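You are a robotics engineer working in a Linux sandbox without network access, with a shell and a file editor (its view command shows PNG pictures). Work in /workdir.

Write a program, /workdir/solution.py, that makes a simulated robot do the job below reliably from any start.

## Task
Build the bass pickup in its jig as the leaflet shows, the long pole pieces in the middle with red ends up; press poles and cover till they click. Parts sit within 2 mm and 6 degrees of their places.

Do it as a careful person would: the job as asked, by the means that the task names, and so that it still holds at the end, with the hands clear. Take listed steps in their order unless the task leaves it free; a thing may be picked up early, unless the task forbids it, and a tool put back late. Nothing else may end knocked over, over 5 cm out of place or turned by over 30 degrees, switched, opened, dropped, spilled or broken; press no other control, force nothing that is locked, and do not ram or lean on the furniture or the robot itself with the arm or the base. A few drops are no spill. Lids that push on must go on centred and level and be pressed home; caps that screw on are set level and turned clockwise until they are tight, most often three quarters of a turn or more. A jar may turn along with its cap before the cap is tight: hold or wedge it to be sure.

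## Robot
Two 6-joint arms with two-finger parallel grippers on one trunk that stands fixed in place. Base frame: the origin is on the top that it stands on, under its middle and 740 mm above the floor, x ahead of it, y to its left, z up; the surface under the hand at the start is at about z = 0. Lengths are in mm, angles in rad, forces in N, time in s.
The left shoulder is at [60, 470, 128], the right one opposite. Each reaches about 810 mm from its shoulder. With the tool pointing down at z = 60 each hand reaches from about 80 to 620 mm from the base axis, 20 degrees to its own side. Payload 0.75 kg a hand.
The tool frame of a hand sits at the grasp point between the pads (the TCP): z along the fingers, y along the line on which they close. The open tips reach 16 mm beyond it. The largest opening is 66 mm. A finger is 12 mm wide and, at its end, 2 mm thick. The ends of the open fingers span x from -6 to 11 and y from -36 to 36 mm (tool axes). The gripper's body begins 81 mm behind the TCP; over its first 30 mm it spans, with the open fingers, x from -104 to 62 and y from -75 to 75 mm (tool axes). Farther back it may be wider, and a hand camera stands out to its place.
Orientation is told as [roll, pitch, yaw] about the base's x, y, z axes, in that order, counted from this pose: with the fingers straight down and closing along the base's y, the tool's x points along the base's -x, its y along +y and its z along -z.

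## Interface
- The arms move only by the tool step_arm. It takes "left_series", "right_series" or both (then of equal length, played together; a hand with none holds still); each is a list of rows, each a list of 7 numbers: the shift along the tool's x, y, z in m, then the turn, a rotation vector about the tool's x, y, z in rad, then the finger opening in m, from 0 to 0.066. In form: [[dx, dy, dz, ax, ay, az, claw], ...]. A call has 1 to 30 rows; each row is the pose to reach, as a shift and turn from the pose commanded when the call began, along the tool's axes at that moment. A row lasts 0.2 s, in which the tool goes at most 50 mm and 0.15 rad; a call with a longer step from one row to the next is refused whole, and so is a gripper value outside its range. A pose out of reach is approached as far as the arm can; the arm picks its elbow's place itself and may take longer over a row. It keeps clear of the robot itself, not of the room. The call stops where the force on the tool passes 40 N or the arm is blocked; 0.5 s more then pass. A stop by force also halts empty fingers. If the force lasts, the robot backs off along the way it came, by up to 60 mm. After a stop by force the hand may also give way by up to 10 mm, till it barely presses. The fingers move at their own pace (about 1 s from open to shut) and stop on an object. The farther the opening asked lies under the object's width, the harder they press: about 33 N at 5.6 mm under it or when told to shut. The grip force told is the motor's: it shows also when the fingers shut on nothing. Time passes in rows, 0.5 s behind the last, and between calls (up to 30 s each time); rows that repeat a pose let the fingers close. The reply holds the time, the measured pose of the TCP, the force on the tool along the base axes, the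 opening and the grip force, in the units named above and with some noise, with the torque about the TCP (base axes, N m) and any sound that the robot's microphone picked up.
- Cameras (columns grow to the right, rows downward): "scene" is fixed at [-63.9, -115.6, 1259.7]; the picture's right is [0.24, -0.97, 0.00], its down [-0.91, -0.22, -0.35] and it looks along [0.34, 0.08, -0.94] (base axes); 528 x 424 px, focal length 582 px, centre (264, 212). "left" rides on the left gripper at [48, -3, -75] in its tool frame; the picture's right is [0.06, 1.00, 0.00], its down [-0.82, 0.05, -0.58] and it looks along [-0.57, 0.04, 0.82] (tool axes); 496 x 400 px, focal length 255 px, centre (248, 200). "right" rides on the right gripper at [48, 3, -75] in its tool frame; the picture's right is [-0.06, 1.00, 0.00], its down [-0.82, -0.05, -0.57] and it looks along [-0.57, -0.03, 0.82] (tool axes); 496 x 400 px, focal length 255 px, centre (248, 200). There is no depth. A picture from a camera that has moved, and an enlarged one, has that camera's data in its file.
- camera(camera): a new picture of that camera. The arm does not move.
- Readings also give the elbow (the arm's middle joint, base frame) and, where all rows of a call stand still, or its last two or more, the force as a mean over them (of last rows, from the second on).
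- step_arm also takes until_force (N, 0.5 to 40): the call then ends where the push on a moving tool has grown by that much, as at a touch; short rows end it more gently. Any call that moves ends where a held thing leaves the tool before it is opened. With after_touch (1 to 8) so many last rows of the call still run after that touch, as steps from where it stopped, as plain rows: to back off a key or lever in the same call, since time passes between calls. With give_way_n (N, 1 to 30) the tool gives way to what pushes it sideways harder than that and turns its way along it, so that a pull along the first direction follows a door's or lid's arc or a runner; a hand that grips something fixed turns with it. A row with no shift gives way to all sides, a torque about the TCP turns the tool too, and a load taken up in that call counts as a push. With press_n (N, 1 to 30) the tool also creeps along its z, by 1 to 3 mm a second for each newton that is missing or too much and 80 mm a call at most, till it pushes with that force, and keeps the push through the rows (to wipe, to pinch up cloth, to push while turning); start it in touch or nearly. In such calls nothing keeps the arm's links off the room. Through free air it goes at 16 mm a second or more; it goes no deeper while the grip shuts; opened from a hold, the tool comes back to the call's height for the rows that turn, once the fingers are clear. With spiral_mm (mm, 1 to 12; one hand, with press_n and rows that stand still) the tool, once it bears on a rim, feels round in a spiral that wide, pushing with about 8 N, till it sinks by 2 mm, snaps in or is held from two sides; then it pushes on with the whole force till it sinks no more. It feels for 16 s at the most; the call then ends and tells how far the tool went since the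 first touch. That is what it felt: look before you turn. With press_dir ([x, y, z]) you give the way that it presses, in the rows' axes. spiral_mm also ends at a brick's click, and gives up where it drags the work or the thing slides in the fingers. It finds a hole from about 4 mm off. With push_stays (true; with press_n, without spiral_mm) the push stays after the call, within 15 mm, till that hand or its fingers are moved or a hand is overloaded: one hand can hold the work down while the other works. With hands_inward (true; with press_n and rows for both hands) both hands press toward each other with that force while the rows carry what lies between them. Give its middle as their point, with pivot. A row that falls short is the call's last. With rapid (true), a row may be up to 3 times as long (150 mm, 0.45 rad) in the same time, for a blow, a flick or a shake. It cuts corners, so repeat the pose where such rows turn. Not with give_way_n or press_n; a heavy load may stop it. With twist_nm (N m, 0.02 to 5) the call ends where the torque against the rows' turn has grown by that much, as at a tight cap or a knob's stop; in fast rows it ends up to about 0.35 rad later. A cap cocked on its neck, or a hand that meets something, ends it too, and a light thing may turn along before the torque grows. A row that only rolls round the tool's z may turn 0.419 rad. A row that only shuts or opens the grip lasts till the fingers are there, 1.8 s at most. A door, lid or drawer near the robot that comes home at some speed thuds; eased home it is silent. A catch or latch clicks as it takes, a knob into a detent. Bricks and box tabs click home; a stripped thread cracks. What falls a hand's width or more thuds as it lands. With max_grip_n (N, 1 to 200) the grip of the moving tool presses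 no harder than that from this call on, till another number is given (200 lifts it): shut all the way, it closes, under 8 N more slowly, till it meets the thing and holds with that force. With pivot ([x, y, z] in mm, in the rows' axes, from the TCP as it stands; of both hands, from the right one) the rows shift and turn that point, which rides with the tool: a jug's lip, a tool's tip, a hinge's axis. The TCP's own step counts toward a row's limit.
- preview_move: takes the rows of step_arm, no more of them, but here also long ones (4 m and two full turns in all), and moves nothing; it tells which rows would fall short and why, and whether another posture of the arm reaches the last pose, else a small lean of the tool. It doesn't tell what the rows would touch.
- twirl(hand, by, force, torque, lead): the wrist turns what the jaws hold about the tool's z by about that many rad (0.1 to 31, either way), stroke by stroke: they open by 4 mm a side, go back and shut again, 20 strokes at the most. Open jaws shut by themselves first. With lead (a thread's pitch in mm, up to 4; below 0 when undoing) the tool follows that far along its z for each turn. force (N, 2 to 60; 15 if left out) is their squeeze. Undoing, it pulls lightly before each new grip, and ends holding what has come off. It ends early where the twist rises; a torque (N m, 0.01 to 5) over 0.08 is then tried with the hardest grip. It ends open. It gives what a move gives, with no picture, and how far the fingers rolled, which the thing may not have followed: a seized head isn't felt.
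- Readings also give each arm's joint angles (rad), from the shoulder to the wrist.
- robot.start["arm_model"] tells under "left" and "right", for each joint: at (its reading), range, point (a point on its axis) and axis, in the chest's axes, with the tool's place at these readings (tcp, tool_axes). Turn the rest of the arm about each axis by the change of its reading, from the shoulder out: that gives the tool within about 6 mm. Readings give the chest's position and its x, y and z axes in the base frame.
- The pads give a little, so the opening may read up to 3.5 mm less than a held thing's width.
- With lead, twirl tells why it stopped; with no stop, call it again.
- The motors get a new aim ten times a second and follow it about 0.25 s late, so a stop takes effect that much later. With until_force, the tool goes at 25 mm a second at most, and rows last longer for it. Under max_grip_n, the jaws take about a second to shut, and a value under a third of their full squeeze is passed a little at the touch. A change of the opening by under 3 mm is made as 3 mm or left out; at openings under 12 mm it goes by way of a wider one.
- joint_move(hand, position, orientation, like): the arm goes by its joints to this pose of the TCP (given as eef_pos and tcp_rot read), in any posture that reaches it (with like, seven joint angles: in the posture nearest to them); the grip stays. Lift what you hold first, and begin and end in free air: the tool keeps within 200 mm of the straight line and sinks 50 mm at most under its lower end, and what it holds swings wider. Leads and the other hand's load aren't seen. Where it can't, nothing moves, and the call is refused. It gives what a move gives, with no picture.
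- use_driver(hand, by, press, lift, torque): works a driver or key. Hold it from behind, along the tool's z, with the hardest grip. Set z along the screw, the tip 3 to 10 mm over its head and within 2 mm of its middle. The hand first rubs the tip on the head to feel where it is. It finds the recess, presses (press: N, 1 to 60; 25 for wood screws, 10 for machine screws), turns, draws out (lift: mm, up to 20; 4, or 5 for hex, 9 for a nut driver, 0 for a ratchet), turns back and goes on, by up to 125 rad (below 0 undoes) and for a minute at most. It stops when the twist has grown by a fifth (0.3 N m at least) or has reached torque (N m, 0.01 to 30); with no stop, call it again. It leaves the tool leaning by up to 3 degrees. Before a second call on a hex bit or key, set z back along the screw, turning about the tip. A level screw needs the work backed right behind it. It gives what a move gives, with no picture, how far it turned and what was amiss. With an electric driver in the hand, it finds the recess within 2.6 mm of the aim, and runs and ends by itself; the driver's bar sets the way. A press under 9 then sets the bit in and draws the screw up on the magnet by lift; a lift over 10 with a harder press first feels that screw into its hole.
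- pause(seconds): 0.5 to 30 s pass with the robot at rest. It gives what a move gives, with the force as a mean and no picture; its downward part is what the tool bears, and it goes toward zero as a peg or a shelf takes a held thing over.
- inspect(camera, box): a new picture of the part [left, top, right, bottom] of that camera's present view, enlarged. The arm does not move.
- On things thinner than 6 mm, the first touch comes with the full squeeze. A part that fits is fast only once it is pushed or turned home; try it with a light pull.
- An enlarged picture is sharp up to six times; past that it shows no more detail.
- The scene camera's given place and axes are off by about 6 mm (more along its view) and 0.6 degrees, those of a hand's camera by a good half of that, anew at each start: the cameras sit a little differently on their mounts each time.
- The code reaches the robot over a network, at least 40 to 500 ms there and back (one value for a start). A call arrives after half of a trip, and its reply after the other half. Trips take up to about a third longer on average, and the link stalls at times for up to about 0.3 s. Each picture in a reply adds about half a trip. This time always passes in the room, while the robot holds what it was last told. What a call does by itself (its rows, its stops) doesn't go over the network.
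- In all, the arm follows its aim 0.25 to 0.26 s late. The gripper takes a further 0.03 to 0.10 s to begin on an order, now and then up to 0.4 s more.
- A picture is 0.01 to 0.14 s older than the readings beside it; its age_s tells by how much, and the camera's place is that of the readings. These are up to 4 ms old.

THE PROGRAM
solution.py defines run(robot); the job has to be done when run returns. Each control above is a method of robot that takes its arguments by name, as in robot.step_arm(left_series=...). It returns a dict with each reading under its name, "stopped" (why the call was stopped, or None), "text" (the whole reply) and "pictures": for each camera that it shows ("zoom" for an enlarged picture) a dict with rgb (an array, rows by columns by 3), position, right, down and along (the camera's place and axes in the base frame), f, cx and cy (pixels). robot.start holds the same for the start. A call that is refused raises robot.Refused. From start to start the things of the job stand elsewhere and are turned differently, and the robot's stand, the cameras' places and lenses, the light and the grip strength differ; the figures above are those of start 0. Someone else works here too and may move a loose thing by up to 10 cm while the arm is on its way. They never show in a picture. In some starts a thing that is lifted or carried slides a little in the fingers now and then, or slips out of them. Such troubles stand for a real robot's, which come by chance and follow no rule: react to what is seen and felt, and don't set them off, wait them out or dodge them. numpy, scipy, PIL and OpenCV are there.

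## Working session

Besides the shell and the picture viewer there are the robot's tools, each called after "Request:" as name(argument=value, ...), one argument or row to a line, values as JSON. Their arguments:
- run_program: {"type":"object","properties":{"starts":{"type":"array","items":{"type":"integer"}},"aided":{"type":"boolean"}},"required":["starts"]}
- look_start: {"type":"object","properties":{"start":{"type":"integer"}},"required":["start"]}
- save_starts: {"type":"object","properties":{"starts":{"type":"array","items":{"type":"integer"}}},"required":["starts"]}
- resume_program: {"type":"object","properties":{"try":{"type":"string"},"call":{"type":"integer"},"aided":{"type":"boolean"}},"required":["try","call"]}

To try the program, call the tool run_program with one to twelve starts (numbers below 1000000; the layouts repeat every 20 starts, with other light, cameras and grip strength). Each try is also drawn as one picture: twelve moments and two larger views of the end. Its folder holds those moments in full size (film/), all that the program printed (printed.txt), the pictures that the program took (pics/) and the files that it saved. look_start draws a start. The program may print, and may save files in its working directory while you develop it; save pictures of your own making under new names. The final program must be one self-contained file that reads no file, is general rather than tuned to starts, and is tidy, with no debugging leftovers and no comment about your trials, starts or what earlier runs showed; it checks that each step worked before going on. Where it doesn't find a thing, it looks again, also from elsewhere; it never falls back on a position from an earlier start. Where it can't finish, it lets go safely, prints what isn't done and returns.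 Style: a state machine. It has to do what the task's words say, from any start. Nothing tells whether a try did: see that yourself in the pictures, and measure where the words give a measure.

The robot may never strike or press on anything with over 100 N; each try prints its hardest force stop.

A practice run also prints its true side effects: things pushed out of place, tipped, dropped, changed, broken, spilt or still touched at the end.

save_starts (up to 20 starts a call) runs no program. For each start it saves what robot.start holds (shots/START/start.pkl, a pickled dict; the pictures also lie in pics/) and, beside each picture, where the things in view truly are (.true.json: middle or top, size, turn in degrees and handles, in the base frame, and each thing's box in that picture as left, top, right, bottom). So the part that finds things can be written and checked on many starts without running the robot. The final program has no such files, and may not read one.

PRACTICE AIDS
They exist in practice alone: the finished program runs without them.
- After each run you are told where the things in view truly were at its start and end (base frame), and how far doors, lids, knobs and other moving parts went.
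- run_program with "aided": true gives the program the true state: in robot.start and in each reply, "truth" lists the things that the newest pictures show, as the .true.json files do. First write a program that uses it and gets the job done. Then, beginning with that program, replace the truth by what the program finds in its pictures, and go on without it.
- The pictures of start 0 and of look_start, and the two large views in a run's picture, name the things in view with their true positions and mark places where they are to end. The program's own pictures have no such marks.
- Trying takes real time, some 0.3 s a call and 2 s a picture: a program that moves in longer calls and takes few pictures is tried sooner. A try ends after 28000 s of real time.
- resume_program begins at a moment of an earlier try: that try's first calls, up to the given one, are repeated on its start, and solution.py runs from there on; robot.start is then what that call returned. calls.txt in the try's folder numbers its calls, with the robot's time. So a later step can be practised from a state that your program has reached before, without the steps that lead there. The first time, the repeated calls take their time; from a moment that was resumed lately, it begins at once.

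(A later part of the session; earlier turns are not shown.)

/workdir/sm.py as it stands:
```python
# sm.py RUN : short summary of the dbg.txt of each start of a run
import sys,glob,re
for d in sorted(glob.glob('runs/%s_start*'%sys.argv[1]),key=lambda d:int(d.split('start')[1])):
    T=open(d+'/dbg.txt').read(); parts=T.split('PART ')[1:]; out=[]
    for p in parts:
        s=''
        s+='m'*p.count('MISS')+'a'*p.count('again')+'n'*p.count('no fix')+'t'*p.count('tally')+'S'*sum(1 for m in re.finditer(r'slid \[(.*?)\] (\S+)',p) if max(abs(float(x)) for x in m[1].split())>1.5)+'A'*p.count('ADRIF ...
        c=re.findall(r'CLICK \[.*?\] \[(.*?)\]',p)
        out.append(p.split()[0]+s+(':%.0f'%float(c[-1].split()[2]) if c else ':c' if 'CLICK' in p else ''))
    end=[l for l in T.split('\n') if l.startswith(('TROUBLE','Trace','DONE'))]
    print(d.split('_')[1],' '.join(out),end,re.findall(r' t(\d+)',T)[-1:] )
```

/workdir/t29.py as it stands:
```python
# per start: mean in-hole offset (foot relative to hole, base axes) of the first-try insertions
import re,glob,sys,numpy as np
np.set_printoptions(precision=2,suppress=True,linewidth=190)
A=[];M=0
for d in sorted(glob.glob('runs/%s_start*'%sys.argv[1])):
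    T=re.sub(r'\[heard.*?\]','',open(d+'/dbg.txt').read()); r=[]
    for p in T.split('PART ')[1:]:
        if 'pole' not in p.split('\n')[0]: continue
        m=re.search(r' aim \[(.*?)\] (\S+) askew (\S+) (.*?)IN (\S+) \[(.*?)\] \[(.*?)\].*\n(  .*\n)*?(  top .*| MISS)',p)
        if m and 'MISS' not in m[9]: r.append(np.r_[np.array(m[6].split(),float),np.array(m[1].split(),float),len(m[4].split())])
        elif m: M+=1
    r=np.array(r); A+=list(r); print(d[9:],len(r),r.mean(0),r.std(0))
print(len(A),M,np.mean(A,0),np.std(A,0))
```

Request:
run_program(
  starts=[17,37,4,6,11,12,13,15,16,19],
)

```text
start 17: the program ran to its end; ended at 1310 s after 1390 calls; force stops 0; side effects: none; picture: runs/034_start17/film.png
truly, at the start (base frame, mm): pickup coil middle [471.0, -142.0, 18.0], turned -133.0 degrees; pickup coil middle [448.0, -261.0, 18.0], turned 12.0 degrees; short pole piece middle [380.0, 165.0, 23.0], turned -90.0 degrees; long pole piece middle [425.0, 165.0, 25.0], turned -90.0 degrees; long pole piece middle [335.0, 165.0, 25.0], turned -90.0 degrees; short pole piece middle [380.0, 81.0, 23.0], turned -90.0 degrees; short pole piece middle [425.0, 81.0, 23.0], turned -90.0 degrees; long pole piece middle [380.0, 123.0, 25.0], turned -90.0 degrees; long pole piece middle [459.0, 93.0, 17.0], turned -18.0 degrees; short pole piece middle [335.0, 123.0, 23.0], turned -90.0 degrees; pickup cover middle [205.0, -245.0, 17.0], turned 88.0 degrees; pickup baseplate middle [345.0, -50.0, 29.0], turned -90.0 degrees; pickup project board middle [365.0, -50.0, 16.0], turned -90.0 degrees; tour t-shirt middle [364.0, 436.0, 35.0], its own corners (two of the hem, then the upper outer ends) [[388.0, 376.0, 1.0], [341.0, 427.0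, 1.0], [375.0, 542.0, 1.0], [403.0, 460.0, 1.0]], the middle of its top edge [386.0, 452.0, 77.0], 17% lying open; pickup leaflet middle [641.0, -78.0, 133.0], turned -89.0 degrees
truly, at the end (base frame, mm): pickup coil middle [332.0, -49.0, 39.0], turned -90.0 degrees; pickup coil middle [358.0, -49.0, 39.0], turned 90.0 degrees; short pole piece middle [357.0, -78.0, 39.0], turned -89.0 degrees; long pole piece middle [358.0, -40.0, 41.0], turned -68.0 degrees; long pole piece middle [332.0, -59.0, 41.0], turned -89.0 degrees; short pole piece middle [358.0, -21.0, 39.0], turned -88.0 degrees; short pole piece middle [333.0, -21.0, 39.0], turned -90.0 degrees; long pole piece middle [357.0, -59.0, 41.0], turned -74.0 degrees; long pole piece middle [333.0, -40.0, 41.0], turned 97.0 degrees; short pole piece middle [332.0, -78.0, 39.0], turned -91.0 degrees; pickup cover middle [345.0, -50.0, 38.0], turned 89.0 degrees; tour t-shirt middle [364.0, 436.0, 35.0], its own corners (two of the hem, then the upper outer ends) [[388.0, 376.0, 1.0], [341.0, 427.0, 1.0], [375.0, 542.0, 1.0], [403.0, 460.0, 1.0]], the middle of its top edge [386.0, 452.0, 77.0], 17% lying open; orange patch plug middle [292.0, -489.0, 7.0], turned 172.0 degrees; red patch plug middle [253.0, -489.0, 7.0], turned 8.0 degrees; orange patch plug middle [328.0, -489.0, 7.0], turned 11.0 degrees; red patch plug middle [217.0, -489.0, 7.0], turned 155.0 degrees

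start 37: the program ran to its end; ended at 1410 s after 1168 calls; force stops 0; side effects: none; picture: runs/034_start37/film.png
truly, at the start (base frame, mm): pickup coil middle [471.0, -142.0, 18.0], turned -133.0 degrees; pickup coil middle [448.0, -261.0, 18.0], turned 12.0 degrees; short pole piece middle [380.0, 165.0, 23.0], turned -90.0 degrees; long pole piece middle [425.0, 165.0, 25.0], turned -90.0 degrees; long pole piece middle [335.0, 165.0, 25.0], turned -90.0 degrees; short pole piece middle [380.0, 81.0, 23.0], turned -90.0 degrees; short pole piece middle [425.0, 81.0, 23.0], turned -90.0 degrees; long pole piece middle [380.0, 123.0, 25.0], turned -90.0 degrees; long pole piece middle [459.0, 93.0, 17.0], turned -18.0 degrees; short pole piece middle [335.0, 123.0, 23.0], turned -90.0 degrees; pickup cover middle [205.0, -245.0, 17.0], turned 88.0 degrees; pickup baseplate middle [345.0, -50.0, 29.0], turned -90.0 degrees; pickup project board middle [365.0, -50.0, 16.0], turned -90.0 degrees; tour t-shirt middle [364.0, 436.0, 35.0], its own corners (two of the hem, then the upper outer ends) [[388.0, 376.0, 1.0], [341.0, 427.0, 1.0], [375.0, 542.0, 1.0], [403.0, 461.0, 1.0]], the middle of its top edge [386.0, 452.0, 77.0], 17% lying open; pickup leaflet middle [641.0, -78.0, 133.0], turned -89.0 degrees
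truly, at the end (base frame, mm): pickup coil middle [332.0, -49.0, 39.0], turned -90.0 degrees; pickup coil middle [357.0, -50.0, 39.0], turned 90.0 degrees; short pole piece middle [357.0, -78.0, 39.0], turned -88.0 degrees; long pole piece middle [357.0, -40.0, 41.0], turned -90.0 degrees; long pole piece middle [332.0, -59.0, 41.0], turned -89.0 degrees; short pole piece middle [357.0, -21.0, 39.0], turned -90.0 degrees; short pole piece middle [332.0, -21.0, 39.0], turned -90.0 degrees; long pole piece middle [357.0, -59.0, 41.0], turned -88.0 degrees; long pole piece middle [332.0, -40.0, 41.0], turned 55.0 degrees; short pole piece middle [332.0, -78.0, 39.0], turned -79.0 degrees; pickup cover middle [344.0, -50.0, 38.0], turned 89.0 degrees; tour t-shirt middle [364.0, 436.0, 35.0], its own corners (two of the hem, then the upper outer ends) [[388.0, 376.0, 1.0], [341.0, 427.0, 1.0], [375.0, 542.0, 1.0], [403.0, 461.0, 1.0]], the middle of its top edge [386.0, 452.0, 77.0], 17% lying open; orange patch plug middle [292.0, -489.0, 7.0], turned 172.0 degrees; orange patch plug middle [328.0, -489.0, 7.0], turned 11.0 degrees; pickup baseplate middle [344.0, -50.0, 29.0], turned -90.0 degrees; orange patch lead middle [310.0, -600.0, 3.0]

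start 4: the program ran to its end; ended at 1090 s after 1085 calls; force stops 0; side effects: none; picture: runs/034_start4/film.png
truly, at the start (base frame, mm): pickup coil middle [442.0, -180.0, 18.0], turned -105.0 degrees; pickup coil middle [449.0, -29.0, 18.0], turned 97.0 degrees; short pole piece middle [380.0, 165.0, 23.0], turned -90.0 degrees; long pole piece middle [425.0, 165.0, 25.0], turned -90.0 degrees; long pole piece middle [335.0, 165.0, 25.0], turned -90.0 degrees; short pole piece middle [380.0, 81.0, 23.0], turned -90.0 degrees; short pole piece middle [425.0, 81.0, 23.0], turned -90.0 degrees; long pole piece middle [380.0, 123.0, 25.0], turned -90.0 degrees; long pole piece middle [425.0, 123.0, 25.0], turned -90.0 degrees; short pole piece middle [335.0, 123.0, 23.0], turned -90.0 degrees; pickup cover middle [222.0, -201.0, 21.0], turned -150.0 degrees; pickup baseplate middle [345.0, -50.0, 29.0], turned -90.0 degrees; pickup project board middle [365.0, -50.0, 16.0], turned -90.0 degrees; pickup leaflet middle [631.0, -51.0, 133.0], turned -87.0 degrees; tour t-shirt middle [364.0, 436.0, 35.0], its own corners (two of the hem, then the upper outer ends) [[388.0, 376.0, 1.0], [341.0, 427.0, 1.0], [375.0, 542.0, 1.0], [403.0, 460.0, 1.0]], the middle of its top edge [386.0, 452.0, 77.0], 17% lying open; orange patch plug middle [328.0, -489.0, 7.0], turned 11.0 degrees
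truly, at the end (base frame, mm): pickup coil middle [357.0, -49.0, 39.0], turned -90.0 degrees; pickup coil middle [332.0, -49.0, 39.0], turned 90.0 degrees; short pole piece middle [357.0, -78.0, 39.0], turned -90.0 degrees; long pole piece middle [332.0, -40.0, 41.0], turned -90.0 degrees; long pole piece middle [357.0, -40.0, 41.0], turned -89.0 degrees; short pole piece middle [357.0, -21.0, 39.0], turned -88.0 degrees; short pole piece middle [332.0, -21.0, 39.0], turned -91.0 degrees; long pole piece middle [357.0, -59.0, 41.0], turned -91.0 degrees; long pole piece middle [332.0, -59.0, 41.0], turned -90.0 degrees; short pole piece middle [332.0, -78.0, 39.0], turned -94.0 degrees; pickup cover middle [345.0, -49.0, 38.0], turned -91.0 degrees; tour t-shirt middle [364.0, 436.0, 35.0], its own corners (two of the hem, then the upper outer ends) [[388.0, 376.0, 1.0], [341.0, 427.0, 1.0], [375.0, 542.0, 1.0], [403.0, 460.0, 1.0]], the middle of its top edge [386.0, 452.0, 77.0], 17% lying open; orange patch plug middle [292.0, -489.0, 7.0], turned 172.0 degrees; orange patch plug middle [328.0, -489.0, 7.0], turned 11.0 degrees; orange patch lead middle [310.0, -600.0, 3.0]; pickup baseplate middle [345.0, -49.0, 29.0], turned -90.0 degrees

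start 6: the program ran to its end; ended at 1012 s after 1088 calls; force stops 0; side effects: none; picture: runs/034_start6/film.png
truly, at the start (base frame, mm): pickup coil middle [450.0, -73.0, 18.0], turned -48.0 degrees; pickup coil middle [441.0, -209.0, 18.0], turned -10.0 degrees; short pole piece middle [380.0, 165.0, 23.0], turned -90.0 degrees; long pole piece middle [425.0, 165.0, 25.0], turned -90.0 degrees; long pole piece middle [335.0, 165.0, 25.0], turned -90.0 degrees; short pole piece middle [380.0, 81.0, 23.0], turned -90.0 degrees; short pole piece middle [425.0, 81.0, 23.0], turned -90.0 degrees; long pole piece middle [380.0, 123.0, 25.0], turned -90.0 degrees; long pole piece middle [425.0, 123.0, 25.0], turned -90.0 degrees; short pole piece middle [335.0, 123.0, 23.0], turned -90.0 degrees; pickup cover middle [211.0, -236.0, 19.0], turned -77.0 degrees; pickup baseplate middle [345.0, -50.0, 29.0], turned -90.0 degrees; pickup project board middle [365.0, -50.0, 16.0], turned -90.0 degrees; pickup leaflet middle [627.0, 38.0, 133.0], turned -89.0 degrees; tour t-shirt middle [364.0, 436.0, 35.0], its own corners (two of the hem, then the upper outer ends) [[388.0, 376.0, 1.0], [341.0, 427.0, 1.0], [375.0, 542.0, 1.0], [403.0, 460.0, 1.0]], the middle of its top edge [386.0, 452.0, 77.0], 17% lying open; orange patch plug middle [328.0, -489.0, 7.0], turned 11.0 degrees
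truly, at the end (base frame, mm): pickup coil middle [358.0, -50.0, 39.0], turned -90.0 degrees; pickup coil middle [333.0, -49.0, 39.0], turned 91.0 degrees; short pole piece middle [358.0, -78.0, 39.0], turned -89.0 degrees; long pole piece middle [333.0, -40.0, 41.0], turned -89.0 degrees; long pole piece middle [358.0, -40.0, 41.0], turned -90.0 degrees; short pole piece middle [358.0, -21.0, 39.0], turned -89.0 degrees; short pole piece middle [333.0, -21.0, 39.0], turned -91.0 degrees; long pole piece middle [358.0, -59.0, 41.0], turned -90.0 degrees; long pole piece middle [333.0, -59.0, 41.0], turned -89.0 degrees; short pole piece middle [333.0, -78.0, 39.0], turned -92.0 degrees; pickup cover middle [345.0, -50.0, 38.0], turned -90.0 degrees; tour t-shirt middle [364.0, 436.0, 35.0], its own corners (two of the hem, then the upper outer ends) [[388.0, 376.0, 1.0], [341.0, 427.0, 1.0], [375.0, 542.0, 1.0], [403.0, 460.0, 1.0]], the middle of its top edge [386.0, 452.0, 77.0], 17% lying open; orange patch plug middle [292.0, -489.0, 7.0], turned 172.0 degrees; red patch plug middle [253.0, -489.0, 7.0], turned 8.0 degrees; orange patch plug middle [328.0, -489.0, 7.0], turned 11.0 degrees; pickup baseplate middle [345.0, -50.0, 29.0], turned -90.0 degrees

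start 11: the program ran to its end; ended at 808 s after 1044 calls; force stops 0; side effects: none; picture: runs/034_start11/film.png
truly, at the start (base frame, mm): pickup coil middle [386.0, -209.0, 18.0], turned -78.0 degrees; pickup coil middle [443.0, -30.0, 18.0], turned 90.0 degrees; short pole piece middle [380.0, 165.0, 23.0], turned -90.0 degrees; long pole piece middle [425.0, 165.0, 25.0], turned -90.0 degrees; long pole piece middle [335.0, 165.0, 25.0], turned -90.0 degrees; short pole piece middle [380.0, 81.0, 23.0], turned -90.0 degrees; short pole piece middle [425.0, 81.0, 23.0], turned -90.0 degrees; long pole piece middle [380.0, 123.0, 25.0], turned -90.0 degrees; long pole piece middle [425.0, 123.0, 25.0], turned -90.0 degrees; short pole piece middle [335.0, 123.0, 23.0], turned -90.0 degrees; pickup cover middle [237.0, -278.0, 22.0], turned -21.0 degrees; pickup baseplate middle [345.0, -50.0, 29.0], turned -90.0 degrees; pickup project board middle [365.0, -50.0, 16.0], turned -90.0 degrees; pickup leaflet middle [629.0, 65.0, 133.0], turned -91.0 degrees; tour t-shirt middle [364.0, 436.0, 35.0], its own corners (two of the hem, then the upper outer ends) [[388.0, 376.0, 1.0], [341.0, 427.0, 1.0], [375.0, 542.0, 1.0], [403.0, 461.0, 1.0]], the middle of its top edge [386.0, 452.0, 77.0], 17% lying open; orange patch plug middle [328.0, -489.0, 7.0], turned 11.0 degrees
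truly, at the end (base frame, mm): pickup coil middle [357.0, -50.0, 39.0], turned -90.0 degrees; pickup coil middle [332.0, -50.0, 39.0], turned 91.0 degrees; short pole piece middle [357.0, -78.0, 39.0], turned -90.0 degrees; long pole piece middle [332.0, -40.0, 41.0], turned -89.0 degrees; long pole piece middle [357.0, -40.0, 41.0], turned -90.0 degrees; short pole piece middle [357.0, -21.0, 39.0], turned -89.0 degrees; short pole piece middle [332.0, -21.0, 39.0], turned -90.0 degrees; long pole piece middle [357.0, -59.0, 41.0], turned -90.0 degrees; long pole piece middle [332.0, -59.0, 41.0], turned -90.0 degrees; short pole piece middle [332.0, -78.0, 39.0], turned -87.0 degrees; pickup cover middle [345.0, -50.0, 38.0], turned 90.0 degrees; tour t-shirt middle [364.0, 436.0, 35.0], its own corners (two of the hem, then the upper outer ends) [[388.0, 376.0, 1.0], [341.0, 427.0, 1.0], [375.0, 542.0, 1.0], [403.0, 461.0, 1.0]], the middle of its top edge [386.0, 452.0, 77.0], 17% lying open; orange patch plug middle [328.0, -489.0, 7.0], turned 11.0 degrees; orange patch plug middle [292.0, -489.0, 7.0], turned 172.0 degrees; red patch plug middle [253.0, -489.0, 7.0], turned 8.0 degrees; red patch plug middle [217.0, -489.0, 7.0], turned 155.0 degrees

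start 12: the program ran to its end; ended at 1210 s after 1163 calls; force stops 0; side effects: none; picture: runs/034_start12/film.png
truly, at the start (base frame, mm): pickup coil middle [465.0, -248.0, 18.0], turned 59.0 degrees; pickup coil middle [465.0, -101.0, 18.0], turned 96.0 degrees; short pole piece middle [380.0, 165.0, 23.0], turned -90.0 degrees; long pole piece middle [425.0, 165.0, 25.0], turned -90.0 degrees; long pole piece middle [335.0, 165.0, 25.0], turned -90.0 degrees; short pole piece middle [380.0, 81.0, 23.0], turned -90.0 degrees; short pole piece middle [425.0, 81.0, 23.0], turned -90.0 degrees; long pole piece middle [380.0, 123.0, 25.0], turned -90.0 degrees; long pole piece middle [425.0, 123.0, 25.0], turned -90.0 degrees; short pole piece middle [335.0, 123.0, 23.0], turned -90.0 degrees; pickup cover middle [195.0, -214.0, 16.0], turned -84.0 degrees; pickup baseplate middle [345.0, -50.0, 29.0], turned -90.0 degrees; pickup project board middle [365.0, -50.0, 16.0], turned -90.0 degrees; tour t-shirt middle [364.0, 436.0, 35.0], its own corners (two of the hem, then the upper outer ends) [[388.0, 376.0, 1.0], [341.0, 427.0, 1.0], [375.0, 542.0, 1.0], [403.0, 460.0, 1.0]], the middle of its top edge [386.0, 452.0, 77.0], 17% lying open; pickup leaflet middle [625.0, -59.0, 133.0], turned -91.0 degrees; orange patch plug middle [328.0, -489.0, 7.0], turned 11.0 degrees
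truly, at the end (base frame, mm): pickup coil middle [332.0, -50.0, 39.0], turned 90.0 degrees; pickup coil middle [358.0, -50.0, 39.0], turned 90.0 degrees; short pole piece middle [358.0, -22.0, 39.0], turned -90.0 degrees; long pole piece middle [333.0, -40.0, 41.0], turned -91.0 degrees; long pole piece middle [358.0, -41.0, 41.0], turned -88.0 degrees; short pole piece middle [333.0, -78.0, 39.0], turned -88.0 degrees; short pole piece middle [333.0, -21.0, 39.0], turned -91.0 degrees; long pole piece middle [358.0, -60.0, 41.0], turned -90.0 degrees; long pole piece middle [333.0, -59.0, 41.0], turned -90.0 degrees; short pole piece middle [358.0, -79.0, 39.0], turned -92.0 degrees; pickup cover middle [345.0, -50.0, 38.0], turned -90.0 degrees; tour t-shirt middle [364.0, 436.0, 35.0], its own corners (two of the hem, then the upper outer ends) [[388.0, 376.0, 1.0], [341.0, 427.0, 1.0], [375.0, 542.0, 1.0], [403.0, 460.0, 1.0]], the middle of its top edge [386.0, 452.0, 77.0], 17% lying open; orange patch plug middle [328.0, -489.0, 7.0], turned 11.0 degrees; orange patch plug middle [292.0, -489.0, 7.0], turned 172.0 degrees; red patch plug middle [253.0, -489.0, 7.0], turned 8.0 degrees; red patch plug middle [217.0, -489.0, 7.0], turned 155.0 degrees

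start 13: the program ran to its end; ended at 1029 s after 1142 calls; force stops 0; side effects: none; picture: runs/034_start13/film.png
truly, at the start (base frame, mm): pickup coil middle [463.0, 17.0, 18.0], turned 123.0 degrees; pickup coil middle [378.0, -215.0, 18.0], turned -95.0 degrees; short pole piece middle [380.0, 165.0, 23.0], turned -90.0 degrees; long pole piece middle [425.0, 165.0, 25.0], turned -90.0 degrees; long pole piece middle [335.0, 165.0, 25.0], turned -90.0 degrees; short pole piece middle [380.0, 81.0, 23.0], turned -90.0 degrees; short pole piece middle [425.0, 81.0, 23.0], turned -90.0 degrees; long pole piece middle [380.0, 123.0, 25.0], turned -90.0 degrees; long pole piece middle [425.0, 123.0, 25.0], turned -90.0 degrees; short pole piece middle [335.0, 123.0, 23.0], turned -90.0 degrees; pickup cover middle [227.0, -170.0, 22.0], turned 89.0 degrees; pickup baseplate middle [345.0, -50.0, 29.0], turned -90.0 degrees; pickup project board middle [365.0, -50.0, 16.0], turned -90.0 degrees; pickup leaflet middle [622.0, -22.0, 133.0], turned -89.0 degrees; tour t-shirt middle [364.0, 436.0, 35.0], its own corners (two of the hem, then the upper outer ends) [[388.0, 376.0, 1.0], [341.0, 427.0, 1.0], [375.0, 542.0, 1.0], [403.0, 460.0, 1.0]], the middle of its top edge [386.0, 452.0, 77.0], 17% lying open
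truly, at the end (base frame, mm): pickup coil middle [332.0, -50.0, 39.0], turned 90.0 degrees; pickup coil middle [358.0, -50.0, 39.0], turned -89.0 degrees; short pole piece middle [358.0, -78.0, 39.0], turned -89.0 degrees; long pole piece middle [333.0, -41.0, 41.0], turned -89.0 degrees; long pole piece middle [358.0, -40.0, 41.0], turned -69.0 degrees; short pole piece middle [358.0, -21.0, 39.0], turned -90.0 degrees; short pole piece middle [333.0, -22.0, 39.0], turned -111.0 degrees; long pole piece middle [358.0, -59.0, 41.0], turned -89.0 degrees; long pole piece middle [333.0, -60.0, 41.0], turned -90.0 degrees; short pole piece middle [333.0, -79.0, 39.0], turned -89.0 degrees; pickup cover middle [345.0, -50.0, 38.0], turned 90.0 degrees; tour t-shirt middle [364.0, 436.0, 35.0], its own corners (two of the hem, then the upper outer ends) [[388.0, 376.0, 1.0], [341.0, 427.0, 1.0], [375.0, 542.0, 1.0], [403.0, 460.0, 1.0]], the middle of its top edge [386.0, 452.0, 77.0], 17% lying open; orange patch plug middle [292.0, -489.0, 7.0], turned 172.0 degrees; red patch plug middle [253.0, -489.0, 7.0], turned 8.0 degrees; orange patch plug middle [328.0, -489.0, 7.0], turned 11.0 degrees; red patch plug middle [217.0, -489.0, 7.0], turned 155.0 degrees

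start 15: the program ran to its end; ended at 1071 s after 1079 calls; force stops 0; side effects: none; picture: runs/034_start15/film.png
truly, at the start (base frame, mm): pickup coil middle [494.0, -122.0, 18.0], turned 81.0 degrees; pickup coil middle [378.0, -215.0, 18.0], turned -95.0 degrees; short pole piece middle [380.0, 165.0, 23.0], turned -90.0 degrees; long pole piece middle [425.0, 165.0, 25.0], turned -90.0 degrees; long pole piece middle [335.0, 165.0, 25.0], turned -90.0 degrees; short pole piece middle [380.0, 81.0, 23.0], turned -90.0 degrees; short pole piece middle [425.0, 81.0, 23.0], turned -90.0 degrees; long pole piece middle [380.0, 123.0, 25.0], turned -90.0 degrees; long pole piece middle [425.0, 123.0, 25.0], turned -90.0 degrees; short pole piece middle [335.0, 123.0, 23.0], turned -90.0 degrees; pickup cover middle [272.0, -193.0, 22.0], turned 13.0 degrees; pickup baseplate middle [345.0, -50.0, 29.0], turned -90.0 degrees; pickup project board middle [365.0, -50.0, 16.0], turned -90.0 degrees; pickup leaflet middle [638.0, -81.0, 133.0], turned -91.0 degrees; tour t-shirt middle [364.0, 436.0, 35.0], its own corners (two of the hem, then the upper outer ends) [[388.0, 376.0, 1.0], [341.0, 427.0, 1.0], [375.0, 542.0, 1.0], [403.0, 460.0, 1.0]], the middle of its top edge [386.0, 452.0, 77.0], 17% lying open
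truly, at the end (base frame, mm): pickup coil middle [332.0, -50.0, 39.0], turned 90.0 degrees; pickup coil middle [357.0, -51.0, 39.0], turned -90.0 degrees; short pole piece middle [357.0, -79.0, 39.0], turned -89.0 degrees; long pole piece middle [332.0, -41.0, 41.0], turned -68.0 degrees; long pole piece middle [357.0, -41.0, 41.0], turned -90.0 degrees; short pole piece middle [357.0, -22.0, 39.0], turned -91.0 degrees; short pole piece middle [332.0, -22.0, 39.0], turned -91.0 degrees; long pole piece middle [357.0, -60.0, 41.0], turned -75.0 degrees; long pole piece middle [332.0, -60.0, 41.0], turned -113.0 degrees; short pole piece middle [332.0, -79.0, 39.0], turned -90.0 degrees; pickup cover middle [345.0, -50.0, 38.0], turned 89.0 degrees; tour t-shirt middle [364.0, 436.0, 35.0], its own corners (two of the hem, then the upper outer ends) [[388.0, 376.0, 1.0], [341.0, 427.0, 1.0], [375.0, 542.0, 1.0], [403.0, 460.0, 1.0]], the middle of its top edge [386.0, 452.0, 77.0], 17% lying open; red patch plug middle [253.0, -489.0, 7.0], turned 8.0 degrees; orange patch plug middle [292.0, -489.0, 7.0], turned 172.0 degrees; orange patch plug middle [328.0, -489.0, 7.0], turned 11.0 degrees; pickup baseplate middle [345.0, -50.0, 29.0], turned -90.0 degrees

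start 16: the program ran to its end; ended at 1220 s after 1065 calls; force stops 0; side effects: none; picture: runs/034_start16/film.png
truly, at the start (base frame, mm): pickup coil middle [479.0, -164.0, 18.0], turned -103.0 degrees; pickup coil middle [403.0, -251.0, 18.0], turned -46.0 degrees; short pole piece middle [380.0, 165.0, 23.0], turned -90.0 degrees; long pole piece middle [425.0, 165.0, 25.0], turned -90.0 degrees; long pole piece middle [335.0, 165.0, 25.0], turned -90.0 degrees; short pole piece middle [380.0, 81.0, 23.0], turned -90.0 degrees; short pole piece middle [425.0, 81.0, 23.0], turned -90.0 degrees; long pole piece middle [380.0, 123.0, 25.0], turned -90.0 degrees; long pole piece middle [425.0, 123.0, 25.0], turned -90.0 degrees; short pole piece middle [335.0, 123.0, 23.0], turned -90.0 degrees; pickup cover middle [241.0, -157.0, 22.0], turned -152.0 degrees; pickup baseplate middle [345.0, -50.0, 29.0], turned -90.0 degrees; pickup project board middle [365.0, -50.0, 16.0], turned -90.0 degrees; pickup leaflet middle [631.0, -57.0, 133.0], turned -92.0 degrees; tour t-shirt middle [364.0, 436.0, 35.0], its own corners (two of the hem, then the upper outer ends) [[388.0, 376.0, 1.0], [341.0, 427.0, 1.0], [375.0, 542.0, 1.0], [403.0, 460.0, 1.0]], the middle of its top edge [386.0, 452.0, 77.0], 17% lying open
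truly, at the end (base frame, mm): pickup coil middle [333.0, -49.0, 39.0], turned -90.0 degrees; pickup coil middle [357.0, -49.0, 39.0], turned 91.0 degrees; short pole piece middle [357.0, -78.0, 39.0], turned -89.0 degrees; long pole piece middle [332.0, -40.0, 41.0], turned -90.0 degrees; long pole piece middle [357.0, -40.0, 41.0], turned -105.0 degrees; short pole piece middle [357.0, -21.0, 39.0], turned -90.0 degrees; short pole piece middle [332.0, -21.0, 39.0], turned -90.0 degrees; long pole piece middle [357.0, -59.0, 41.0], turned -89.0 degrees; long pole piece middle [332.0, -59.0, 41.0], turned -89.0 degrees; short pole piece middle [332.0, -78.0, 39.0], turned -91.0 degrees; pickup cover middle [345.0, -50.0, 38.0], turned -90.0 degrees; tour t-shirt middle [364.0, 436.0, 35.0], its own corners (two of the hem, then the upper outer ends) [[388.0, 376.0, 1.0], [341.0, 427.0, 1.0], [375.0, 542.0, 1.0], [403.0, 460.0, 1.0]], the middle of its top edge [386.0, 452.0, 77.0], 17% lying open; orange patch plug middle [292.0, -489.0, 7.0], turned 172.0 degrees; orange patch plug middle [328.0, -489.0, 7.0], turned 11.0 degrees; pickup baseplate middle [345.0, -50.0, 29.0], turned -90.0 degrees; orange patch lead middle [310.0, -600.0, 3.0]

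start 19: the program ran to its end; ended at 845 s after 1082 calls; force stops 0; side effects: none; picture: runs/034_start19/film.png
truly, at the start (base frame, mm): pickup coil middle [441.0, -132.0, 18.0], turned 126.0 degrees; pickup coil middle [464.0, -13.0, 18.0], turned -157.0 degrees; short pole piece middle [380.0, 165.0, 23.0], turned -90.0 degrees; long pole piece middle [425.0, 165.0, 25.0], turned -90.0 degrees; long pole piece middle [335.0, 165.0, 25.0], turned -90.0 degrees; short pole piece middle [380.0, 81.0, 23.0], turned -90.0 degrees; short pole piece middle [425.0, 81.0, 23.0], turned -90.0 degrees; long pole piece middle [380.0, 123.0, 25.0], turned -90.0 degrees; long pole piece middle [425.0, 123.0, 25.0], turned -90.0 degrees; short pole piece middle [335.0, 123.0, 23.0], turned -90.0 degrees; pickup cover middle [299.0, -247.0, 22.0], turned -112.0 degrees; pickup baseplate middle [345.0, -50.0, 29.0], turned -90.0 degrees; pickup project board middle [365.0, -50.0, 16.0], turned -90.0 degrees; pickup leaflet middle [632.0, -31.0, 133.0], turned -93.0 degrees; tour t-shirt middle [364.0, 436.0, 35.0], its own corners (two of the hem, then the upper outer ends) [[388.0, 376.0, 1.0], [341.0, 427.0, 1.0], [375.0, 542.0, 1.0], [403.0, 460.0, 1.0]], the middle of its top edge [386.0, 452.0, 77.0], 17% lying open; orange patch plug middle [328.0, -489.0, 7.0], turned 11.0 degrees
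truly, at the end (base frame, mm): pickup coil middle [359.0, -49.0, 39.0], turned 90.0 degrees; pickup coil middle [333.0, -49.0, 39.0], turned -90.0 degrees; short pole piece middle [358.0, -78.0, 39.0], turned -91.0 degrees; long pole piece middle [333.0, -40.0, 41.0], turned -88.0 degrees; long pole piece middle [358.0, -40.0, 41.0], turned -89.0 degrees; short pole piece middle [358.0, -21.0, 39.0], turned -89.0 degrees; short pole piece middle [333.0, -21.0, 39.0], turned -89.0 degrees; long pole piece middle [358.0, -59.0, 41.0], turned -90.0 degrees; long pole piece middle [333.0, -59.0, 41.0], turned -90.0 degrees; short pole piece middle [333.0, -78.0, 39.0], turned -90.0 degrees; pickup cover middle [346.0, -49.0, 38.0], turned -90.0 degrees; tour t-shirt middle [364.0, 436.0, 35.0], its own corners (two of the hem, then the upper outer ends) [[388.0, 376.0, 1.0], [341.0, 427.0, 1.0], [375.0, 542.0, 1.0], [403.0, 460.0, 1.0]], the middle of its top edge [386.0, 452.0, 77.0], 17% lying open; orange patch plug middle [328.0, -489.0, 7.0], turned 11.0 degrees; orange patch plug middle [292.0, -489.0, 7.0], turned 172.0 degrees; red patch plug middle [253.0, -489.0, 7.0], turned 8.0 degrees; red patch plug middle [217.0, -489.0, 7.0], turned 155.0 degrees
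```

```bash
cd /workdir && cp -r src tmp/src_034 && python3 sm.py 034 | sed 's/ttt*/T/g' && python3 t29.py 034 | tail -1
```

```text
start4 0:14 1:7 2:10 3:12 4:9 5:15 6:11 7:13 8 9n 10:19 ['DONE #168 t1084'] ['1084']
start6 0:10 1:6 2:9 3:11 4:5 5:9 6:17 7:14 8 9T 10:19 ['DONE #164 t1007'] ['1007']
start11 0:7 1:10 2:10 3m:9 4T:10 5t:6 6:9 7 8 9 10:8 ['DONE #164 t803'] ['803']
start12 0:9 1:10 2Q:13 3:3 4:8 5:8 6m:12 7:6 8 9 10:19 ['DONE #190 t1204'] ['1204']
start13 0:6 1:8 2:11 3:13 4 5m:6 6:8 7:8 8 9 10m:15 ['DONE #169 t1024'] ['1024']
start15 0:12 1:7 2:13 3:13 4m:10 5:6 6:8 7:13 8 9 10:18 ['DONE #168 t1065'] ['1065']
start16 0:5 1:8 2:13 3:11 4:9 5:12 6:14 7:9 8a 9 10:14 ['DONE #161 t1214'] ['1214']
start17 0:12 1:6 2:6 3mnTSSDDDD:12 4:9 5:7 6m:6 7:9 8 9 10S:19 ['DONE #207 t1305'] ['1305']
start19 0:6 1:6 2:9 3:11 4:10 5m:18 6t:6 7:7 8 9 10:16 ['DONE #164 t841'] ['841']
start37 0:13 1:8 2:10 3nTDD:9 4:14 5:9 6:6 7:12 8 9n 10:14 ['DONE #175 t1404'] ['1404']
75 5 [-0.02 -0.31  0.09  0.22  9.15] [0.37 0.42 0.53 0.44 4.33]
```

View /workdir/runs/034_start17/film.png

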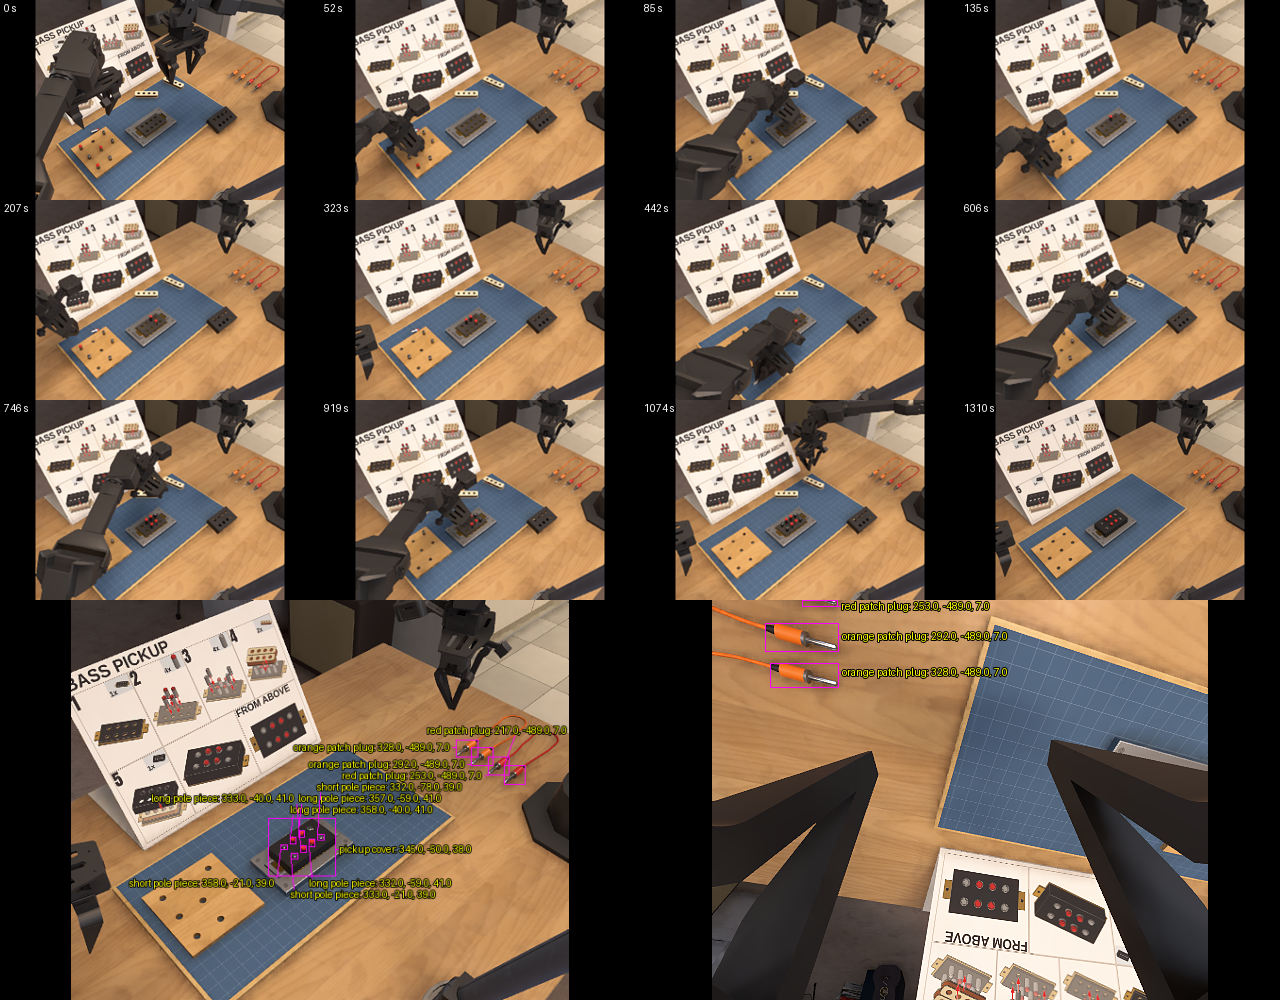

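```bash
cd /workdir && show(){ echo "== $1 $2"; awk "/PART $2 /,/PART $(($2+1)) /" runs/034_start$1/dbg.txt | cut -c1-${3:-200}; }; show 17 3 170; show 12 2 330; grep -n "PART\|GONE\|BLOCK" runs/034_start12/dbg.txt | tr '\n' ' '; grep -c snap runs/034_start*/dbg.txt | tr '\n' ' '
```

```text
== 17 3
PART 3 long pole #54 t285
 hold left lean 2.07 [-1.08  0.   13.  ] 4.5 at [117.7  155.41  16.74] tilt 90.0 #67 t318
 no fix [[0, 0], [0, 0], [51, 73], [0, 61]] #68 t333
 fix left [-3.06  4.15 -2.9 ] #68 t333
-1.6/6 0.9/6  grasp [1.34 0.01 0.  ] -0.9 #69 t333
  slid [ 0.31 -0.08 -1.14] 2.0 #70 t353
 SETDOWN [-79.99 204.29  29.45] lean 2.11 #71 t357
-2.0/6 -1.0/7 -0.9/11  rest 0.9 [ 3.5  2.  10.8] #72 t367
 hold left lean 1.03 [-0.93  0.   13.  ] 8.0 at [-79.33 212.43  17.46] tilt 90.0 #72 t367
-0.2/4  grasp [-0.47 -0.38  0.  ] 0.2 #74 t393
  held tally 0 [[15, 22], [0, 0], [8, 26], [10, 19], [20, 34]] #75 t414
  held tally 4 [[11, 22], [0, 0], [3, 31], [10, 18], [23, 34]] #75 t414
  slid [-0.7   0.11  2.11] 4.2 #75 t414
 SETDOWN [-80.01 189.71  31.7 ] lean 1.10 #76 t417
-2.5/5 -0.4/4 0.6/4 1.4/4 1.6/8 2.0/9  rest -2.0 [ 0.5 -1.2  8.7] #77 t426
 hold left lean 1.03 [-0.93  0.   13.  ] 8.0 at [-79.99 213.53  14.6 ] tilt 90.0 #77 t426
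-1.7/13  grasp [0.19 0.1  0.  ] 1.7 #79 t455
  held tally -4 [[22, 22], [0, 0], [17, 33], [9, 18], [23, 34]] #80 t474
  held tally 4 [[17, 22], [0, 0], [10, 28], [12, 18], [28, 34]] #80 t474
 SETDOWN [-80.14 189.27  30.02] lean 1.06 #81 t477
-0.8/4 0.5/4 1.8/8 1.9/8 2.3/9  rest -2.3 [ 3.1 -6.4  9.4] #82 t486
 hold left lean 1.03 [-0.93  0.   13.  ] 8.0 at [-80.4  212.66  14.31] tilt 90.0 #82 t486
-2.0/14  grasp [-0.61 -0.5   0.  ] 2.0 #84 t516
  held tally 0 [[17, 22], [0, 0], [21, 35], [11, 22], [14, 34]] #85 t535
  held tally 4 [[15, 22], [0, 0], [7, 20], [15, 21], [29, 34]] #85 t535
  slid [-0.4   0.59  2.54] 0.8 #85 t535
 SETDOWN [-80.55 216.17  36.72] lean 1.05 #86 t538
 fix left [-6.49 -0.48 -3.18] #87 t548
-2.3/5 -0.8/5 0.6/7 0.6/8 0.6/12  rest -0.6 [-6.5  4.3 12.5] #87 t548
 hold left lean 0.48 [-0.   0.  13.5] 8.0 at [-81.19 199.41  11.37] tilt 0.0 #87 t548
0.4/6  grasp [-0.01  0.39  0.  ] -0.4 #88 t575
 fix left [5.41 1.08 2.7 ] #90 t600
 hover [4.02 1.84 0.  ] 29.3 askew 0.008 #91 t600
 aim [0.28 0.79] 1.6 askew 0.014 -0.4/6 0.1/5 0.5/7 0.5/10 0.6/12 IN 0.6 [ 1.71 -0.93] [ 9.2 -9.3 12.2] #93 t607
 MISS #93 t607
 hover [-0.09  0.28  0.  ] 28.1 askew 0.006 #96 t628
 aim [-0.13  0.03] 1.8 askew 0.014 -1.1/5 -0.0/5 0.4/7 1.7/3 3.6/5 IN 3.6 [ 0.07 -0.33] [-2.9  2.5  5. ] #98 t636
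  top (array([ 0.07, -0.35,  0.6 ]), 1.2)
 placed [-0.36  0.78  1.36] tilt 0.7 #101 t653
-1.7/5(-0.8,-0.6) -1.1/6(-0.7,-0.5) -1.0/8(-1.2,-0.6) -0.9/8(-1.3,-0.2) -0.6/13(-1.4,-0.4)  [heard: snap left_series] 0.3/12(-0.3,-0.3) CLICK [-0.27 -0.31] [ 0.4 -1.3 12.
 placed [-0.23  1.15  0.65] tilt 0.5 #104 t680
PART 4 short pole #104 t680
== 12 2
PART 2 long pole #40 t221
 hold left lean 0.48 [-0.   0.  13.5] 8.0 at [ -9.24 214.78  12.09] tilt 0.1 #42 t224
-0.2/5  grasp [0.69 0.97 0.  ] 0.2 #43 t235
 hover [-3.09  0.44  0.  ] 22.0 askew 0.014 #46 t261
 aim [-0.75 -0.31] 1.7 askew 0.005 -2.1/4 -0.1/3 0.7/4 0.7/3 0.8/4 0.8/3 1.0/4 1.2/6 1.8/8 3.9/8 IN 3.9 [ 0.03 -0.37] [ 2.8 -5.5  8.2] #48 t266
  top (array([-0.09, -0.61,  0.2 ]), 1.8)
 placed [0.07 0.71 1.43] tilt 0.3 #51 t293
-2.0/-0(1.0,0.7) -1.6/5(1.1,-0.1) -1.2/11(1.1,0.0) -0.7/9(1.1,1.8) 0.1/10(2.5,2.7) silent [2.48 2.71] [-3.6  7.9 10. ] #52 t301
 placed [-0.14  0.12  1.45] tilt 0.1 #54 t314
-2.3/-1(0.2,0.3) -2.3/3(-0.8,0.0) -0.9/5(-0.7,0.1) -0.7/7(-0.8,0.2) -0.5/10(-0.9,0.0) -0.5/11(-0.7,0.0)  [heard: snap left_series] 0.6/13(-0.3,0.7) CLICK [-0.26  0.71] [-6.9  8.4 12.7] #55 t321
 placed [-0.04  0.48  0.39] tilt 0.1 #57 t334
PART 3 long pole #57 t334
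1:PART 0 long pole #12 t34 10:PART 1 long pole #26 t125 19:PART 2 long pole #40 t221 30:PART 3 long pole #57 t334 39:PART 4 short pole #71 t428 48:PART 5 short pole #85 t527 50:  GONE #90 t549 59:PART 6 short pole #112 t686 71:PART 7 short pole #137 t819 80:PART 8 coil #153 t918 86:PART 9 coil #163 t1003 92:PART 10 cover #173 t1080 runs/034_start11/dbg.txt:9 runs/034_start12/dbg.txt:9 runs/034_start13/dbg.txt:9 runs/034_start15/dbg.txt:9 runs/034_start16/dbg.txt:9 runs/034_start17/dbg.txt:9 runs/034_start19/dbg.txt:9 runs/034_start37/dbg.txt:9 runs/034_start4/dbg.txt:9 runs/034_start6/dbg.txt:9 
```

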